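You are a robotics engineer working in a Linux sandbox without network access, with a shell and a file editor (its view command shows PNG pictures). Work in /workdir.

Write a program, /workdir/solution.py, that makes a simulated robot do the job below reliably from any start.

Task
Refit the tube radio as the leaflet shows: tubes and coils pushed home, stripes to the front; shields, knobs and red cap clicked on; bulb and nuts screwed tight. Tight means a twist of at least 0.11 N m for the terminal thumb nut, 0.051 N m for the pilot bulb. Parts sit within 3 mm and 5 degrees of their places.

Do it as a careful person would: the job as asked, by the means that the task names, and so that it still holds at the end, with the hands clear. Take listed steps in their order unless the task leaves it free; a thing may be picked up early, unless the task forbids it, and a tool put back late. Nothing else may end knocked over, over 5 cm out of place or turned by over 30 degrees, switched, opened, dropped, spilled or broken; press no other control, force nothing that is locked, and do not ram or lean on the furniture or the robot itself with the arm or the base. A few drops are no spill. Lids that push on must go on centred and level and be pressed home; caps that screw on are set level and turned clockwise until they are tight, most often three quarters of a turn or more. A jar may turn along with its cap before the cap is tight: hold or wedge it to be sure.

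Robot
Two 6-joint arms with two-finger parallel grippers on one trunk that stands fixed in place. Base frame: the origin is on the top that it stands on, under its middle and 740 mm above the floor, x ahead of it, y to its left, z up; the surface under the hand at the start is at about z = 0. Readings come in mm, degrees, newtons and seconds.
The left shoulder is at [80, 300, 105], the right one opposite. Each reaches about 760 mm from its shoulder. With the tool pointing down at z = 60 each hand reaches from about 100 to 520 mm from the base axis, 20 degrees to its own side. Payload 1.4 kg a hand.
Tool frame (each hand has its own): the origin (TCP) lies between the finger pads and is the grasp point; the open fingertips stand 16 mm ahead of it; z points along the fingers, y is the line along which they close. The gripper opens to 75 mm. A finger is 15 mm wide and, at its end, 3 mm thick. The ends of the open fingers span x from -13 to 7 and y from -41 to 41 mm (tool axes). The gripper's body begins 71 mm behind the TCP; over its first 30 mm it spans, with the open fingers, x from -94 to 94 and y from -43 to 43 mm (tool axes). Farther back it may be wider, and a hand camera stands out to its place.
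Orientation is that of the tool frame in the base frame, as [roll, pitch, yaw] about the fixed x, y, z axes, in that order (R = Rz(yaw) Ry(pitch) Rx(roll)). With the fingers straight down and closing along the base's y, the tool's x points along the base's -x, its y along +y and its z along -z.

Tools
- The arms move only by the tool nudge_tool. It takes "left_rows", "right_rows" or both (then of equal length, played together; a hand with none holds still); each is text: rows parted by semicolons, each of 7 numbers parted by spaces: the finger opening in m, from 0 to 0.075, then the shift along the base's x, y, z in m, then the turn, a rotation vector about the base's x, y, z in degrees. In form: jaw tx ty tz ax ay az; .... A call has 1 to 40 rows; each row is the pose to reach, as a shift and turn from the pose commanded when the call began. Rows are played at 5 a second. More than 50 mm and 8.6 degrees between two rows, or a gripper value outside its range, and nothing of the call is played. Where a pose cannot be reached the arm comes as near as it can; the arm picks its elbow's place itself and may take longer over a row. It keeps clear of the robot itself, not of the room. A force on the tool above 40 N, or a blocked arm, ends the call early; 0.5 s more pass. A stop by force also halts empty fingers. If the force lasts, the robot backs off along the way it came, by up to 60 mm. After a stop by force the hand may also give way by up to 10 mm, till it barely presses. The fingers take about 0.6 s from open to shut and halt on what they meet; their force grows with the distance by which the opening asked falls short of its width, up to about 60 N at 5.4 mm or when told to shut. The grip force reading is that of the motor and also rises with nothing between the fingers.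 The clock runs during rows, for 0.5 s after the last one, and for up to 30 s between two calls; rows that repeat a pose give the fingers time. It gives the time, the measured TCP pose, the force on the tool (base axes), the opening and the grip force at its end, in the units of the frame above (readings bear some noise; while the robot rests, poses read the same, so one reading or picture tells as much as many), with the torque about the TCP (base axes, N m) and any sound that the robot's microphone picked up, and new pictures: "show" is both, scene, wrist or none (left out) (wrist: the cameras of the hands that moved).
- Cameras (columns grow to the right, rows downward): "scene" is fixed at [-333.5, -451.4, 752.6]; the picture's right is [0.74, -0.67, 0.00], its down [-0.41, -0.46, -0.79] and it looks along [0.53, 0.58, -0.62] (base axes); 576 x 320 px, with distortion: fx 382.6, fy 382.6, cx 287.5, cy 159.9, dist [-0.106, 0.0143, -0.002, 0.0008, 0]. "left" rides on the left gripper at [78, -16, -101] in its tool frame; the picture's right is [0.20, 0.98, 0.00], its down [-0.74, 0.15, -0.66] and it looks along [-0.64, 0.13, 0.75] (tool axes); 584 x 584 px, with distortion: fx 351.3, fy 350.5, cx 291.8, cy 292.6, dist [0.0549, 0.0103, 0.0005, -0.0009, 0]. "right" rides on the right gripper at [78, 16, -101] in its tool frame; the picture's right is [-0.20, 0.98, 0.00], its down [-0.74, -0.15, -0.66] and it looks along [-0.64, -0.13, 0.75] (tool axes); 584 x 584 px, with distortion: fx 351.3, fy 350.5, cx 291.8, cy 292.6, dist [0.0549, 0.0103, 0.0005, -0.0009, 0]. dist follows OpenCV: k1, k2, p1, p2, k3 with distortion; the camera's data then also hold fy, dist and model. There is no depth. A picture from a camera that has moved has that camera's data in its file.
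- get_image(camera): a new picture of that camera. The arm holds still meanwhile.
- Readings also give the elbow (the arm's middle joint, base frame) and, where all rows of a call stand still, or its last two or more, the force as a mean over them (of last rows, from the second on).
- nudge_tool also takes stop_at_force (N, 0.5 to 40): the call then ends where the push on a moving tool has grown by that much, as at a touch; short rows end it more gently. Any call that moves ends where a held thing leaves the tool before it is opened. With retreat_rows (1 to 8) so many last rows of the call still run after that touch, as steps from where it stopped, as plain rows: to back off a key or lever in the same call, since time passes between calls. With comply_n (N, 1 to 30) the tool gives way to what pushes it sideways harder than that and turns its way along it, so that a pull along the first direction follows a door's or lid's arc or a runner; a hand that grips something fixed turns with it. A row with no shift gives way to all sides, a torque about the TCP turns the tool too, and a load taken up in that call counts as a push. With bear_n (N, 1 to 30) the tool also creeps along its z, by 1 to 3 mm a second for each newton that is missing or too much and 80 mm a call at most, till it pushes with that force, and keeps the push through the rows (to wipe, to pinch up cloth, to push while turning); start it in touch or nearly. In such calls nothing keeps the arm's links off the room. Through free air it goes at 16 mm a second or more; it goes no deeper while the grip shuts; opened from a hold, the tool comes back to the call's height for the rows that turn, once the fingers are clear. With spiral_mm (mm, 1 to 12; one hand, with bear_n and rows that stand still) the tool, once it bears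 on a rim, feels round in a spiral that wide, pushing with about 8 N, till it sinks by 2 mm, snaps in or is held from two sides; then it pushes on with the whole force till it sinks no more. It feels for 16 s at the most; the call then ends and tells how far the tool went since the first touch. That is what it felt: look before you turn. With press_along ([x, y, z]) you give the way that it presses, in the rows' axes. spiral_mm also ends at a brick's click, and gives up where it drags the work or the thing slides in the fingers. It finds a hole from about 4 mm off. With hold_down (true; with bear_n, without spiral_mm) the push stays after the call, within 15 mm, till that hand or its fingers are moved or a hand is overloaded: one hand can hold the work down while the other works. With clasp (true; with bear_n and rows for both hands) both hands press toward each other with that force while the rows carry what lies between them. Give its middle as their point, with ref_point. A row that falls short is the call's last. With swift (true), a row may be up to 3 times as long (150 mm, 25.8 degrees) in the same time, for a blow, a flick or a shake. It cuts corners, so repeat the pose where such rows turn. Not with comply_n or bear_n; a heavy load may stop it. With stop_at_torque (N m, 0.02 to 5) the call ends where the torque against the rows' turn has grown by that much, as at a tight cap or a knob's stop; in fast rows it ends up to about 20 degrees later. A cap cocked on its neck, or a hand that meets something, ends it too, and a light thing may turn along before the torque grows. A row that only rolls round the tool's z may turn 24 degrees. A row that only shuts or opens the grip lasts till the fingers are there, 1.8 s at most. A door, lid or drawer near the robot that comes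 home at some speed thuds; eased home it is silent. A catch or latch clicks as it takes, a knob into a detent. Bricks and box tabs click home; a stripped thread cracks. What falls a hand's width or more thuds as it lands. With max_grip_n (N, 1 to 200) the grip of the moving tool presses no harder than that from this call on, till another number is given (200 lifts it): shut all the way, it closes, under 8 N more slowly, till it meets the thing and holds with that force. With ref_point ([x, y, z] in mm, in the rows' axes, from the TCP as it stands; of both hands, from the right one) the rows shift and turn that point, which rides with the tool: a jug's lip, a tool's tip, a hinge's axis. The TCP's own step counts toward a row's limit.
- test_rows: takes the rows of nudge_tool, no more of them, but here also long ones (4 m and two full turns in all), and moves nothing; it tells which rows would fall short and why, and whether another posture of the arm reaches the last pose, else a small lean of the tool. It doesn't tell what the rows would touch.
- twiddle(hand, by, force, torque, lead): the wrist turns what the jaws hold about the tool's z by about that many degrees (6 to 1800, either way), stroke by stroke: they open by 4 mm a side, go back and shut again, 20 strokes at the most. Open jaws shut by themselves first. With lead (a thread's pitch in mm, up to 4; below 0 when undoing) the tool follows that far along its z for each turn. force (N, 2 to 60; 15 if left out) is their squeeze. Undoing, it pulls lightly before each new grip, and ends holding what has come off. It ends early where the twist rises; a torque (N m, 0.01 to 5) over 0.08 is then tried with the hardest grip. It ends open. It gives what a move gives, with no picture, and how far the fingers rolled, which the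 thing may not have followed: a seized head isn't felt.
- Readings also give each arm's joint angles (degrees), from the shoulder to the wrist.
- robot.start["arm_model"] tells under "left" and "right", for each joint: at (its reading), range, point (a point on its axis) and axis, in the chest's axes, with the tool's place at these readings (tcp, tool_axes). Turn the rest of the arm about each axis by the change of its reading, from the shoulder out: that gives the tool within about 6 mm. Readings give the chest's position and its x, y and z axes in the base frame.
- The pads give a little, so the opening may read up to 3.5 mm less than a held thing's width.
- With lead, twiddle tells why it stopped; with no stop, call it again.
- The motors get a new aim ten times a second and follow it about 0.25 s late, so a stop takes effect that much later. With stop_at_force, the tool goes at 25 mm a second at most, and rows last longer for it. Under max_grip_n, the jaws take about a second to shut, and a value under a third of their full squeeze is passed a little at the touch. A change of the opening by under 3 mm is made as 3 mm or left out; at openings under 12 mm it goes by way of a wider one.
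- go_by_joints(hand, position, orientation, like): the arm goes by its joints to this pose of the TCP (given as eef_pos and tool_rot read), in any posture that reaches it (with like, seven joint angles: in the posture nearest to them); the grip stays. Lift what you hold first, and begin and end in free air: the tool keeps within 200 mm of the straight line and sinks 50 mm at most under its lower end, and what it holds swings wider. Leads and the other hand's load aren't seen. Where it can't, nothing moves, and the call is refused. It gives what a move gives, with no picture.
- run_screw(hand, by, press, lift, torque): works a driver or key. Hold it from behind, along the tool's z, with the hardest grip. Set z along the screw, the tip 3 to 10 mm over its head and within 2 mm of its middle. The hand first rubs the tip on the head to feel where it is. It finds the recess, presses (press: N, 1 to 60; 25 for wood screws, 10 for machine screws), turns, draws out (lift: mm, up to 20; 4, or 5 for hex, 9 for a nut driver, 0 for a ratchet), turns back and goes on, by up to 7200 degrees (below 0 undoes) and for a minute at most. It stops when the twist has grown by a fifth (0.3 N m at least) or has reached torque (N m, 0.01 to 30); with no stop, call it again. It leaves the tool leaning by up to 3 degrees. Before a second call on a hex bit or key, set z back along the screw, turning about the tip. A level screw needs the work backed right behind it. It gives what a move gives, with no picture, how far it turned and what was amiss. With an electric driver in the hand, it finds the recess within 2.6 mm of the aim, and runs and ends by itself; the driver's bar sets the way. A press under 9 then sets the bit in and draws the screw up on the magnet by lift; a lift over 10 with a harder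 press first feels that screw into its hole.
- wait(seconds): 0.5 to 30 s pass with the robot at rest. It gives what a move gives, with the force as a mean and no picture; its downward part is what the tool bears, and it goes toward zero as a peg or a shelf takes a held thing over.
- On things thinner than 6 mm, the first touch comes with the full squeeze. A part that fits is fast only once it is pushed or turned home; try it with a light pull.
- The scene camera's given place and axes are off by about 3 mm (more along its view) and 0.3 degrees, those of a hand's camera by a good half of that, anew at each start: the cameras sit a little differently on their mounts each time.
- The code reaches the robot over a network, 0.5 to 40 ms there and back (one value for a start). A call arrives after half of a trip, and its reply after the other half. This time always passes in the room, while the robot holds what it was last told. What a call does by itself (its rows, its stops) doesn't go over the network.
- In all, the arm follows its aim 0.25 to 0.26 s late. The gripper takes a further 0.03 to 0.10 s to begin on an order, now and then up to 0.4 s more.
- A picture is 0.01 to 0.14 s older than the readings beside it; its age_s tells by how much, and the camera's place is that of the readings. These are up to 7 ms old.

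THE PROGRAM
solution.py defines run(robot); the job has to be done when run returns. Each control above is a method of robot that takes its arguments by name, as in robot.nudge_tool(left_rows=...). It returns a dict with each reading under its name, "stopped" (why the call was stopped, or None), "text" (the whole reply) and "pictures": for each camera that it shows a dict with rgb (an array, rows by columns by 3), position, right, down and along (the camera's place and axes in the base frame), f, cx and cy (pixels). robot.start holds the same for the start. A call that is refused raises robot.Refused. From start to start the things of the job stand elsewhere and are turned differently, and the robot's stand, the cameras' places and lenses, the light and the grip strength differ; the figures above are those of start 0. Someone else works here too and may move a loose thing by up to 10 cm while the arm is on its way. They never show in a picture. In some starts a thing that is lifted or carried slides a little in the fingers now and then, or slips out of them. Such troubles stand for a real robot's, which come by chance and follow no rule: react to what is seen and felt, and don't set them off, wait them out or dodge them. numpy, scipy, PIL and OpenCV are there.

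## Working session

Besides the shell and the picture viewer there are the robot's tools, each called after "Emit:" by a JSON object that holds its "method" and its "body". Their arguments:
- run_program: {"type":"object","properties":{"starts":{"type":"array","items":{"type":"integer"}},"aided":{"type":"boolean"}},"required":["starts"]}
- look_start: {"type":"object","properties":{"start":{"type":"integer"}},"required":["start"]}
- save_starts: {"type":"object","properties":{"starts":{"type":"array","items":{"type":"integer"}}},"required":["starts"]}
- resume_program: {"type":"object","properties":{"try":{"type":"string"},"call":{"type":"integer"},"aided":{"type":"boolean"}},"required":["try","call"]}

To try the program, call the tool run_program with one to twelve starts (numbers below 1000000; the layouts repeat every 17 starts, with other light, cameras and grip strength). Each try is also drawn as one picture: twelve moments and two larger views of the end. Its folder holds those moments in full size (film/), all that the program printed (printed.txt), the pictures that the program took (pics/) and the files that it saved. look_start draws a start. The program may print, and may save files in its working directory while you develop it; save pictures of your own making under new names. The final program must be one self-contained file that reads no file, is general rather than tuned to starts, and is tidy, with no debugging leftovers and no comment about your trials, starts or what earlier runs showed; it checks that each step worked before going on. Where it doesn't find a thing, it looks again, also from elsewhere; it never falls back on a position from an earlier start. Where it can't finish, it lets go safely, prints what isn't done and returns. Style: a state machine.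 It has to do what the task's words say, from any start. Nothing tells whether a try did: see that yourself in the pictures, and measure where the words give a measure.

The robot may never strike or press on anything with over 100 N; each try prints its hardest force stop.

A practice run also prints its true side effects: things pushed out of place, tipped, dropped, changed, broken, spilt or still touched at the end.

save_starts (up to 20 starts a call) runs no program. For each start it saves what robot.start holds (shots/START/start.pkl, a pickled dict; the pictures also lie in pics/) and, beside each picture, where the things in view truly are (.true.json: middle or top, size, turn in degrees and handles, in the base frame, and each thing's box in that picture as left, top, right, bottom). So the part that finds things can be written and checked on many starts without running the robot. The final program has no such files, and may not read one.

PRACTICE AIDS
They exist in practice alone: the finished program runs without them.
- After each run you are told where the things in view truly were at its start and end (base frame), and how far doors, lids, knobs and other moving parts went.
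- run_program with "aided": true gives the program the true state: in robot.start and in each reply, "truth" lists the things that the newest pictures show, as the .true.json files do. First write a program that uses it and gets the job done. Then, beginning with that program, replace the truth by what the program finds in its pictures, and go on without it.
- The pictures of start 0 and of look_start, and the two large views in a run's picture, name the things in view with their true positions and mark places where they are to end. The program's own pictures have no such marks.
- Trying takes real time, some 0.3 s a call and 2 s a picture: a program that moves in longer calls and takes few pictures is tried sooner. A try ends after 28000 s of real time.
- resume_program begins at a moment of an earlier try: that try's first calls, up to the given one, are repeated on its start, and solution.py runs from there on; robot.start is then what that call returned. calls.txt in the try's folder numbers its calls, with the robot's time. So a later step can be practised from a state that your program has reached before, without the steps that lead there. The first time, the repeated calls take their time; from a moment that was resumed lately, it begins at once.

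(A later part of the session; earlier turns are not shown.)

Emit:
{"method": "run_program", "body": {"starts": [0,2,3,5,6,8,11,13,15], "aided": true}}

```text
start 0: the program ran to its end; ended at 175 s after 106 calls; force stops 0; side effects: none; picture: runs/013_start0/film.png
truly, at the start (base frame, mm): terminal thumb nut middle [93.0, 448.0, 7.0], turned -171.0 degrees; terminal thumb nut middle [416.0, 471.0, 7.0], turned -54.0 degrees; pilot bulb middle [412.0, -244.0, 8.0], turned -96.0 degrees; red bulb cap middle [462.0, -179.0, 14.0], turned -116.0 degrees; small knob middle [72.0, -97.0, 10.0], turned -164.0 degrees; large knob middle [98.0, 82.0, 10.0], turned 169.0 degrees; small knob middle [261.0, -80.0, 10.0], turned 44.0 degrees; red coil middle [360.0, -46.0, 41.0], turned -102.0 degrees; yellow coil middle [347.0, -105.0, 41.0], turned -102.0 degrees; blue coil middle [373.0, 12.0, 41.0], turned -102.0 degrees; slim tube middle [327.0, 654.0, 50.0], turned -65.0 degrees; tube shield middle [472.0, -14.0, 20.0], turned 95.0 degrees; tube shield middle [159.0, -67.0, 20.0], turned -108.0 degrees; power tube middle [376.0, 716.0, 62.0], turned -65.0 degrees; power tube middle [435.0, 589.0, 62.0], turned -65.0 degrees; radio chassis middle [325.0, 260.0, 53.0], turned -90.0 degrees
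truly, at the end (base frame, mm): pilot bulb middle [412.0, -244.0, 8.0], turned -96.0 degrees; red bulb cap middle [462.0, -179.0, 14.0], turned -116.0 degrees; small knob middle [72.0, -97.0, 10.0], turned -164.0 degrees; large knob middle [98.0, 82.0, 10.0], turned 169.0 degrees; small knob middle [261.0, -80.0, 10.0], turned 44.0 degrees; yellow coil middle [347.0, -105.0, 41.0], turned -102.0 degrees; blue coil middle [373.0, 12.0, 41.0], turned -102.0 degrees; slim tube middle [327.0, 654.0, 50.0], turned -65.0 degrees; slim tube middle [357.0, 591.0, 50.0], turned -65.0 degrees; tube shield middle [472.0, -14.0, 20.0], turned 95.0 degrees; tube shield middle [159.0, -67.0, 20.0], turned -108.0 degrees; power tube middle [376.0, 716.0, 62.0], turned -65.0 degrees; power tube middle [435.0, 589.0, 62.0], turned -65.0 degrees; rectifier tube middle [405.0, 653.0, 63.0], turned -65.0 degrees; radio chassis middle [325.0, 260.0, 53.0], turned -90.0 degrees; tube holder middle [374.0, 638.0, 10.0], turned -65.0 degrees

start 2: the program ran to its end; ended at 178 s after 106 calls; force stops 0; side effects: none; picture: runs/013_start2/film.png
truly, at the start (base frame, mm): terminal thumb nut middle [477.0, 236.0, 7.0], turned 56.0 degrees; terminal thumb nut middle [389.0, 397.0, 7.0], turned 157.0 degrees; pilot bulb middle [238.0, -128.0, 8.0], turned 66.0 degrees; small knob middle [486.0, -13.0, 10.0], turned -76.0 degrees; large knob middle [165.0, 292.0, 10.0], turned 95.0 degrees; small knob middle [450.0, -372.0, 10.0], turned -17.0 degrees; red coil middle [415.0, -150.0, 41.0], turned -90.0 degrees; yellow coil middle [492.0, -253.0, 17.0], turned -90.0 degrees; blue coil middle [415.0, -90.0, 41.0], turned -90.0 degrees; slim tube middle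 [228.0, 517.0, 50.0], turned -79.0 degrees; tube shield middle [303.0, -204.0, 20.0], turned -55.0 degrees; tube shield middle [331.0, -97.0, 20.0], turned 133.0 degrees; power tube middle [290.0, 565.0, 62.0], turned -79.0 degrees; power tube middle [317.0, 428.0, 62.0], turned -79.0 degrees; rectifier tube middle [304.0, 496.0, 63.0], turned -79.0 degrees; coil holder middle [415.0, -175.0, 10.0], turned -90.0 degrees
truly, at the end (base frame, mm): terminal thumb nut middle [477.0, 236.0, 7.0], turned 56.0 degrees; terminal thumb nut middle [389.0, 397.0, 7.0], turned 157.0 degrees; red bulb cap middle [211.0, -249.0, 14.0], turned -78.0 degrees; small knob middle [486.0, -13.0, 10.0], turned -76.0 degrees; large knob middle [165.0, 292.0, 10.0], turned 95.0 degrees; small knob middle [450.0, -372.0, 10.0], turned -17.0 degrees; yellow coil middle [492.0, -253.0, 17.0], turned -90.0 degrees; blue coil middle [415.0, -90.0, 41.0], turned -90.0 degrees; slim tube middle [228.0, 517.0, 50.0], turned -79.0 degrees; slim tube middle [242.0, 449.0, 50.0], turned -79.0 degrees; tube shield middle [303.0, -204.0, 20.0], turned -55.0 degrees; tube shield middle [331.0, -97.0, 20.0], turned 133.0 degrees; power tube middle [290.0, 565.0, 62.0], turned -79.0 degrees; power tube middle [317.0, 428.0, 62.0], turned -79.0 degrees; rectifier tube middle [304.0, 496.0, 63.0], turned -79.0 degrees; tube holder middle [269.0, 490.0, 10.0], turned -79.0 degrees

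start 3: the program crashed; ended at 28 s after 18 calls; force stops 0; side effects: none; picture: runs/013_start3/film.png
truly, at the start (base frame, mm): terminal thumb nut middle [386.0, 469.0, 7.0], turned -74.0 degrees; terminal thumb nut middle [223.0, 423.0, 7.0], turned -162.0 degrees; red bulb cap middle [125.0, -34.0, 14.0], turned 8.0 degrees; small knob middle [257.0, -518.0, 10.0], turned 48.0 degrees; large knob middle [268.0, -431.0, 10.0], turned -162.0 degrees; small knob middle [272.0, -275.0, 10.0], turned 0.0 degrees; red coil middle [380.0, -327.0, 41.0], turned -93.0 degrees; yellow coil middle [376.0, -387.0, 41.0], turned -93.0 degrees; blue coil middle [383.0, -267.0, 41.0], turned -93.0 degrees; slim tube middle [390.0, 306.0, 50.0], turned -88.0 degrees; slim tube middle [393.0, 236.0, 50.0], turned -88.0 degrees; tube shield middle [529.0, -436.0, 20.0], turned -133.0 degrees; tube shield middle [162.0, -195.0, 20.0], turned 95.0 degrees; power tube middle [459.0, 344.0, 62.0], turned -88.0 degrees; power tube middle [465.0, 204.0, 62.0], turned -88.0 degrees; rectifier tube middle [462.0, 274.0, 63.0], turned -88.0 degrees
truly, at the end (base frame, mm): terminal thumb nut middle [386.0, 469.0, 7.0], turned -74.0 degrees; terminal thumb nut middle [223.0, 423.0, 7.0], turned -162.0 degrees; red bulb cap middle [125.0, -34.0, 14.0], turned 8.0 degrees; small knob middle [257.0, -518.0, 10.0], turned 48.0 degrees; large knob middle [268.0, -431.0, 10.0], turned -162.0 degrees; small knob middle [272.0, -275.0, 10.0], turned 0.0 degrees; red coil middle [380.0, -327.0, 41.0], turned -93.0 degrees; yellow coil middle [376.0, -387.0, 41.0], turned -93.0 degrees; blue coil middle [383.0, -267.0, 41.0], turned -93.0 degrees; slim tube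 middle [393.0, 236.0, 50.0], turned -88.0 degrees; tube shield middle [529.0, -436.0, 20.0], turned -133.0 degrees; tube shield middle [162.0, -195.0, 20.0], turned 95.0 degrees; power tube middle [465.0, 204.0, 62.0], turned -88.0 degrees; coil holder middle [378.0, -352.0, 10.0], turned -93.0 degrees; tube holder middle [427.0, 273.0, 10.0], turned -88.0 degrees
Traceback (most recent call last):
  File "solution.py", line 672, in run
    c = [t for t in TR.values() if t['name'] == 'radio chassis'][0]['centre']; C = pose((c[0], c[1], 50))
        ~~~~~~~~~~~~~~~~~~~~~~~~~~~~~~~~~~~~~~~~~~~~~~~~~~~~~~~~^^^
IndexError: list index out of range

start 5: the program ran to its end; ended at 173 s after 106 calls; force stops 0; side effects: none; picture: runs/013_start5/film.png
truly, at the start (base frame, mm): terminal thumb nut middle [469.0, 424.0, 7.0], turned -109.0 degrees; terminal thumb nut middle [460.0, 318.0, 7.0], turned 124.0 degrees; red bulb cap middle [155.0, -35.0, 14.0], turned -33.0 degrees; small knob middle [420.0, -255.0, 10.0], turned -84.0 degrees; large knob middle [114.0, -108.0, 10.0], turned 9.0 degrees; small knob middle [254.0, -236.0, 10.0], turned -92.0 degrees; blue coil middle [421.0, 18.0, 41.0], turned -75.0 degrees; slim tube middle [299.0, 601.0, 50.0], turned -58.0 degrees; slim tube middle [336.0, 541.0, 50.0], turned -58.0 degrees; tube shield middle [485.0, 185.0, 20.0], turned -85.0 degrees; tube shield middle [284.0, -130.0, 20.0], turned 83.0 degrees; power tube middle [341.0, 667.0, 62.0], turned -58.0 degrees; power tube middle [414.0, 548.0, 62.0], turned -58.0 degrees; rectifier tube middle [377.0, 608.0, 63.0], turned -58.0 degrees; radio chassis middle [325.0, 260.0, 53.0], turned -90.0 degrees; leaflet middle [619.0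, 280.0, 133.0], turned -90.0 degrees
truly, at the end (base frame, mm): terminal thumb nut middle [469.0, 424.0, 7.0], turned -109.0 degrees; pilot bulb middle [326.0, -44.0, 8.0], turned 114.0 degrees; red bulb cap middle [155.0, -35.0, 14.0], turned -33.0 degrees; small knob middle [420.0, -255.0, 10.0], turned -84.0 degrees; large knob middle [114.0, -108.0, 10.0], turned 9.0 degrees; red coil middle [436.0, -40.0, 41.0], turned -75.0 degrees; yellow coil middle [451.0, -98.0, 41.0], turned -75.0 degrees; blue coil middle [421.0, 18.0, 41.0], turned -75.0 degrees; slim tube middle [299.0, 601.0, 50.0], turned -58.0 degrees; slim tube middle [336.0, 541.0, 50.0], turned -58.0 degrees; tube shield middle [485.0, 185.0, 20.0], turned -85.0 degrees; tube shield middle [284.0, -130.0, 20.0], turned 83.0 degrees; power tube middle [341.0, 667.0, 62.0], turned -58.0 degrees; power tube middle [414.0, 548.0, 62.0], turned -58.0 degrees; rectifier tube middle [377.0, 608.0, 63.0], turned -58.0 degrees; tube holder middle [348.0, 589.0, 10.0], turned -58.0 degrees

start 6: the program crashed; ended at 27 s after 18 calls; force stops 0; side effects: none; picture: runs/013_start6/film.png
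truly, at the start (base frame, mm): terminal thumb nut middle [125.0, -2.0, 7.0], turned 57.0 degrees; terminal thumb nut middle [105.0, -86.0, 7.0], turned -3.0 degrees; red bulb cap middle [313.0, -588.0, 14.0], turned 89.0 degrees; small knob middle [262.0, -463.0, 10.0], turned -3.0 degrees; large knob middle [65.0, -484.0, 10.0], turned -91.0 degrees; small knob middle [596.0, -543.0, 10.0], turned -163.0 degrees; red coil middle [415.0, -550.0, 41.0], turned -90.0 degrees; yellow coil middle [415.0, -610.0, 41.0], turned -90.0 degrees; blue coil middle [415.0, -490.0, 41.0], turned -90.0 degrees; slim tube middle [339.0, 130.0, 50.0], turned -84.0 degrees; slim tube middle [347.0, 61.0, 50.0], turned -84.0 degrees; tube shield middle [149.0, -736.0, 20.0], turned 153.0 degrees; tube shield middle [373.0, -789.0, 20.0], turned 68.0 degrees; power tube middle [405.0, 173.0, 62.0], turned -84.0 degrees; power tube middle [420.0, 33.0, 62.0], turned -84.0 degrees; rectifier tube middle [413.0, 103.0, 63.0], turned -84.0 degrees
truly, at the end (base frame, mm): terminal thumb nut middle [125.0, -2.0, 7.0], turned 57.0 degrees; terminal thumb nut middle [105.0, -86.0, 7.0], turned -3.0 degrees; pilot bulb middle [488.0, -491.0, 8.0], turned -81.0 degrees; red bulb cap middle [313.0, -588.0, 14.0], turned 89.0 degrees; small knob middle [262.0, -463.0, 10.0], turned -3.0 degrees; small knob middle [596.0, -543.0, 10.0], turned -163.0 degrees; red coil middle [415.0, -550.0, 41.0], turned -90.0 degrees; yellow coil middle [415.0, -610.0, 41.0], turned -90.0 degrees; blue coil middle [415.0, -490.0, 41.0], turned -90.0 degrees; slim tube middle [339.0, 130.0, 50.0], turned -84.0 degrees; slim tube middle [347.0, 61.0, 50.0], turned -84.0 degrees; tube shield middle [149.0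, -736.0, 20.0], turned 153.0 degrees; tube shield middle [373.0, -789.0, 20.0], turned 68.0 degrees; power tube middle [405.0, 173.0, 62.0], turned -84.0 degrees; power tube middle [420.0, 33.0, 62.0], turned -84.0 degrees; rectifier tube middle [413.0, 103.0, 63.0], turned -84.0 degrees
Traceback (most recent call last):
  File "solution.py", line 672, in run
    c = [t for t in TR.values() if t['name'] == 'radio chassis'][0]['centre']; C = pose((c[0], c[1], 50))
        ~~~~~~~~~~~~~~~~~~~~~~~~~~~~~~~~~~~~~~~~~~~~~~~~~~~~~~~~^^^
IndexError: list index out of range

start 8: the program crashed; ended at 27 s after 18 calls; force stops 0; side effects: none; picture: runs/013_start8/film.png
truly, at the start (base frame, mm): terminal thumb nut middle [478.0, 248.0, 7.0], turned 165.0 degrees; terminal thumb nut middle [515.0, 435.0, 7.0], turned -120.0 degrees; pilot bulb middle [228.0, -333.0, 8.0], turned 147.0 degrees; red bulb cap middle [229.0, -175.0, 14.0], turned -43.0 degrees; small knob middle [426.0, -227.0, 10.0], turned 178.0 degrees; large knob middle [293.0, -412.0, 10.0], turned -77.0 degrees; small knob middle [498.0, -224.0, 10.0], turned 19.0 degrees; red coil middle [324.0, -160.0, 41.0], turned -74.0 degrees; yellow coil middle [340.0, -217.0, 41.0], turned -74.0 degrees; blue coil middle [307.0, -102.0, 41.0], turned -74.0 degrees; slim tube middle [310.0, 513.0, 50.0], turned -95.0 degrees; slim tube middle [304.0, 443.0, 50.0], turned -95.0 degrees; tube shield middle [121.0, -133.0, 20.0], turned 17.0 degrees; tube shield middle [475.0, -102.0, 20.0], turned 86.0 degrees; power tube middle [383.0, 541.0, 62.0], turned -95.0 degrees; power tube middle [370.0, 402.0, 62.0], turned -95.0 degrees
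truly, at the end (base frame, mm): terminal thumb nut middle [478.0, 248.0, 7.0], turned 165.0 degrees; terminal thumb nut middle [515.0, 435.0, 7.0], turned -120.0 degrees; pilot bulb middle [228.0, -333.0, 8.0], turned 147.0 degrees; red bulb cap middle [229.0, -175.0, 14.0], turned -43.0 degrees; small knob middle [426.0, -227.0, 10.0], turned 178.0 degrees; large knob middle [293.0, -412.0, 10.0], turned -77.0 degrees; small knob middle [498.0, -224.0, 10.0], turned 19.0 degrees; red coil middle [324.0, -160.0, 41.0], turned -74.0 degrees; yellow coil middle [340.0, -217.0, 41.0], turned -74.0 degrees; blue coil middle [307.0, -102.0, 41.0], turned -74.0 degrees; slim tube middle [310.0, 513.0, 50.0], turned -95.0 degrees; slim tube middle [304.0, 443.0, 50.0], turned -95.0 degrees; tube shield middle [121.0, -133.0, 20.0], turned 17.0 degrees; tube shield middle [475.0, -102.0, 20.0], turned 86.0 degrees; power tube middle [383.0, 541.0, 62.0], turned -95.0 degrees; power tube middle [370.0, 402.0, 62.0], turned -95.0 degrees
Traceback (most recent call last):
  File "solution.py", line 672, in run
    c = [t for t in TR.values() if t['name'] == 'radio chassis'][0]['centre']; C = pose((c[0], c[1], 50))
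        ~~~~~~~~~~~~~~~~~~~~~~~~~~~~~~~~~~~~~~~~~~~~~~~~~~~~~~~~^^^
IndexError: list index out of range

start 11: the program crashed; ended at 28 s after 18 calls; force stops 0; side effects: none; picture: runs/013_start11/film.png
truly, at the start (base frame, mm): terminal thumb nut middle [133.0, -47.0, 7.0], turned 123.0 degrees; terminal thumb nut middle [89.0, -154.0, 7.0], turned -24.0 degrees; pilot bulb middle [299.0, -654.0, 8.0], turned -120.0 degrees; red bulb cap middle [140.0, -606.0, 14.0], turned -83.0 degrees; large knob middle [415.0, -769.0, 10.0], turned -86.0 degrees; small knob middle [160.0, -764.0, 10.0], turned 129.0 degrees; red coil middle [379.0, -532.0, 41.0], turned -86.0 degrees; yellow coil middle [383.0, -592.0, 41.0], turned -86.0 degrees; blue coil middle [375.0, -472.0, 41.0], turned -86.0 degrees; slim tube middle [374.0, 135.0, 50.0], turned -115.0 degrees; slim tube middle [344.0, 72.0, 50.0], turned -115.0 degrees; tube shield middle [484.0, -675.0, 20.0], turned -110.0 degrees; tube shield middle [157.0, -512.0, 20.0], turned -103.0 degrees; power tube middle [452.0, 137.0, 62.0], turned -115.0 degrees; power tube middle [393.0, 10.0, 62.0], turned -115.0 degrees; rectifier tube middle [422.0, 74.0, 63.0], turned -115.0 degrees
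truly, at the end (base frame, mm): terminal thumb nut middle [133.0, -47.0, 7.0], turned 123.0 degrees; terminal thumb nut middle [89.0, -154.0, 7.0], turned -24.0 degrees; pilot bulb middle [299.0, -654.0, 8.0], turned -120.0 degrees; red bulb cap middle [140.0, -606.0, 14.0], turned -83.0 degrees; small knob middle [148.0, -391.0, 10.0], turned 113.0 degrees; large knob middle [415.0, -769.0, 10.0], turned -86.0 degrees; small knob middle [160.0, -764.0, 10.0], turned 129.0 degrees; red coil middle [379.0, -532.0, 41.0], turned -86.0 degrees; yellow coil middle [383.0, -592.0, 41.0], turned -86.0 degrees; blue coil middle [375.0, -472.0, 41.0], turned -86.0 degrees; slim tube middle [374.0, 135.0, 50.0], turned -115.0 degrees; slim tube middle [344.0, 72.0, 50.0], turned -115.0 degrees; tube shield middle [484.0, -675.0, 20.0], turned -110.0 degrees; tube shield middle [157.0, -512.0, 20.0], turned -103.0 degrees; power tube middle [452.0, 137.0, 62.0], turned -115.0 degrees; power tube middle [393.0, 10.0, 62.0], turned -115.0 degrees
Traceback (most recent call last):
  File "solution.py", line 672, in run
    c = [t for t in TR.values() if t['name'] == 'radio chassis'][0]['centre']; C = pose((c[0], c[1], 50))
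        ~~~~~~~~~~~~~~~~~~~~~~~~~~~~~~~~~~~~~~~~~~~~~~~~~~~~~~~~^^^
IndexError: list index out of range

start 13: the program ran to its end; ended at 178 s after 108 calls; force stops 0; side effects: none; picture: runs/013_start13/film.png
truly, at the start (base frame, mm): terminal thumb nut middle [137.0, 182.0, 7.0], turned 81.0 degrees; terminal thumb nut middle [435.0, 192.0, 7.0], turned 45.0 degrees; red bulb cap middle [317.0, -318.0, 14.0], turned -21.0 degrees; small knob middle [474.0, -537.0, 10.0], turned -86.0 degrees; large knob middle [510.0, -406.0, 10.0], turned -66.0 degrees; small knob middle [503.0, -338.0, 10.0], turned -10.0 degrees; red coil middle [414.0, -350.0, 41.0], turned -90.0 degrees; yellow coil middle [415.0, -410.0, 41.0], turned -90.0 degrees; blue coil middle [415.0, -290.0, 41.0], turned -90.0 degrees; slim tube middle [238.0, 303.0, 50.0], turned -94.0 degrees; tube shield middle [116.0, -123.0, 20.0], turned 104.0 degrees; tube shield middle [223.0, -294.0, 20.0], turned -30.0 degrees; power tube middle [311.0, 332.0, 62.0], turned -94.0 degrees; rectifier tube middle [305.0, 262.0, 63.0], turned -94.0 degrees; coil holder middle [415.0, -375.0, 10.0], turned -90.0 degrees; tube holder middle [270.0, 265.0, 10.0], turned -94.0 degrees
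truly, at the end (base frame, mm): terminal thumb nut middle [137.0, 182.0, 7.0], turned 81.0 degrees; pilot bulb middle [333.0, -519.0, 8.0], turned 112.0 degrees; red bulb cap middle [317.0, -318.0, 14.0], turned -21.0 degrees; small knob middle [474.0, -537.0, 10.0], turned -86.0 degrees; large knob middle [510.0, -406.0, 10.0], turned -66.0 degrees; small knob middle [503.0, -338.0, 10.0], turned -10.0 degrees; red coil middle [414.0, -350.0, 41.0], turned -90.0 degrees; yellow coil middle [415.0, -410.0, 41.0], turned -90.0 degrees; blue coil middle [415.0, -290.0, 41.0], turned -90.0 degrees; slim tube middle [238.0, 303.0, 50.0], turned -94.0 degrees; slim tube middle [233.0, 233.0, 50.0], turned -94.0 degrees; tube shield middle [116.0, -123.0, 20.0], turned 104.0 degrees; tube shield middle [223.0, -294.0, 20.0], turned -30.0 degrees; power tube middle [311.0, 332.0, 62.0], turned -94.0 degrees; power tube middle [300.0, 193.0, 62.0], turned -94.0 degrees; coil holder middle [415.0, -375.0, 10.0], turned -90.0 degrees

start 15: the program crashed; ended at 28 s after 18 calls; force stops 0; side effects: none; picture: runs/013_start15/film.png
truly, at the start (base frame, mm): terminal thumb nut middle [529.0, 705.0, 7.0], turned -143.0 degrees; terminal thumb nut middle [244.0, 552.0, 7.0], turned 165.0 degrees; pilot bulb middle [196.0, 47.0, 8.0], turned -169.0 degrees; red bulb cap middle [623.0, -126.0, 14.0], turned -18.0 degrees; small knob middle [276.0, -55.0, 10.0], turned -170.0 degrees; large knob middle [268.0, -130.0, 10.0], turned -152.0 degrees; small knob middle [129.0, 45.0, 10.0], turned -42.0 degrees; red coil middle [415.0, -100.0, 41.0], turned -90.0 degrees; yellow coil middle [409.0, -297.0, 17.0], turned 83.0 degrees; blue coil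 middle [415.0, -40.0, 41.0], turned -90.0 degrees; slim tube middle [379.0, 567.0, 50.0], turned -87.0 degrees; slim tube middle [383.0, 497.0, 50.0], turned -87.0 degrees; tube shield middle [115.0, -71.0, 20.0], turned 129.0 degrees; tube shield middle [271.0, -244.0, 20.0], turned 67.0 degrees; power tube middle [448.0, 605.0, 62.0], turned -87.0 degrees; power tube middle [454.0, 465.0, 62.0], turned -87.0 degrees
truly, at the end (base frame, mm): terminal thumb nut middle [529.0, 705.0, 7.0], turned -143.0 degrees; pilot bulb middle [196.0, 47.0, 8.0], turned -169.0 degrees; red bulb cap middle [623.0, -126.0, 14.0], turned -18.0 degrees; small knob middle [276.0, -55.0, 10.0], turned -170.0 degrees; large knob middle [268.0, -130.0, 10.0], turned -152.0 degrees; small knob middle [129.0, 45.0, 10.0], turned -42.0 degrees; red coil middle [415.0, -100.0, 41.0], turned -90.0 degrees; yellow coil middle [409.0, -297.0, 17.0], turned 83.0 degrees; blue coil middle [415.0, -40.0, 41.0], turned -90.0 degrees; slim tube middle [383.0, 497.0, 50.0], turned -87.0 degrees; tube shield middle [115.0, -71.0, 20.0], turned 129.0 degrees; tube shield middle [271.0, -244.0, 20.0], turned 67.0 degrees; power tube middle [448.0, 605.0, 62.0], turned -87.0 degrees; power tube middle [454.0, 465.0, 62.0], turned -87.0 degrees; rectifier tube middle [451.0, 535.0, 63.0], turned -87.0 degrees; tube holder middle [416.0, 534.0, 10.0], turned -87.0 degrees
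Traceback (most recent call last):
  File "solution.py", line 672, in run
    c = [t for t in TR.values() if t['name'] == 'radio chassis'][0]['centre']; C = pose((c[0], c[1], 50))
        ~~~~~~~~~~~~~~~~~~~~~~~~~~~~~~~~~~~~~~~~~~~~~~~~~~~~~~~~^^^
IndexError: list index out of range
```

```bash
cd /workdir/dev; cat > dat.py <<'E'
import pickle,glob,cv2,numpy as np
def load(run):
    D,T=pickle.load(open(glob.glob(f'/workdir/runs/{run}/data.pkl')[0],'rb'))
    for d in D: d['pic']['rgb']=cv2.imdecode(d['pic'].pop('png'),1)
    return D,T
def mont(ims,cols,sc=1,name='m'):
    ims=[cv2.resize(np.ascontiguousarray(i[...,::-1]),None,fx=sc,fy=sc,interpolation=cv2.INTER_AREA if sc<1 else cv2.INTER_CUBIC) for i in ims];H=max(i.shape[0] for i in ims);W=max(i.shape[1] for i in ims)
    ims=[np.pad(i,((0,H-i.shape[0]+1),(0,W-i.shape[1]+1),(0,0))) for i in ims]
    while len(ims)%cols: ims.append(ims[0]*0)
    cv2.imwrite(f'/workdir/pics/{name}.png',np.vstack([np.hstack(ims[i:i+cols]) for i in range(0,len(ims),cols)]))
E
python3 - <<'E'
from dat import *
D,T=load('013_start13');E,_=load('013_start6')
mont([d['pic']['rgb'][::-1,::-1] for d in E+D[:6]+D[6:12]+D[18:28]+D[42:50]],9,.35)
for s in (0,2,3,5,6,8,11,13,15):
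    D,T=load(f'013_start{s}');print(s,len(T),[(t['name'],t['centre'],t['yaw'])+((t['size'],) if s==13 else ()) for t in T if t['name'] in('leaflet','speaker','radio chassis') or 'cup' in t['name'] or 'pen' in t['name']])
E
```

```text
0 23 [('radio chassis', [325.0, 260.0, 53.0], -90.0), ('leaflet', [619.0, 290.0, 133.0], -88.0), ('speaker', [630.0, -300.0, 80.0], -102.0)]
2 22 [('radio chassis', [325.0, 160.0, 53.0], -90.0), ('leaflet', [619.0, 180.0, 133.0], -90.0), ('pencil', [613.0, 776.0, 89.0], -29.0)]
3 17 []
5 23 [('radio chassis', [325.0, 260.0, 53.0], -90.0), ('leaflet', [619.0, 280.0, 133.0], -90.0), ('speaker', [630.0, -300.0, 80.0], -102.0)]
6 17 []
8 16 []
11 17 []
13 23 [('radio chassis', [325.0, -40.0, 53.0], -90.0, [360.0, 210.0, 106.0]), ('pen', [616.0, 545.0, 75.0], 29.0, [142.0, 12.0, 10.0]), ('pencil', [613.0, 576.0, 89.0], -29.0, [172.0, 8.0, 8.0]), ('leaflet', [611.0, -47.0, 133.0], -90.0, [420.0, 193.0, 265.0])]
15 17 []
```

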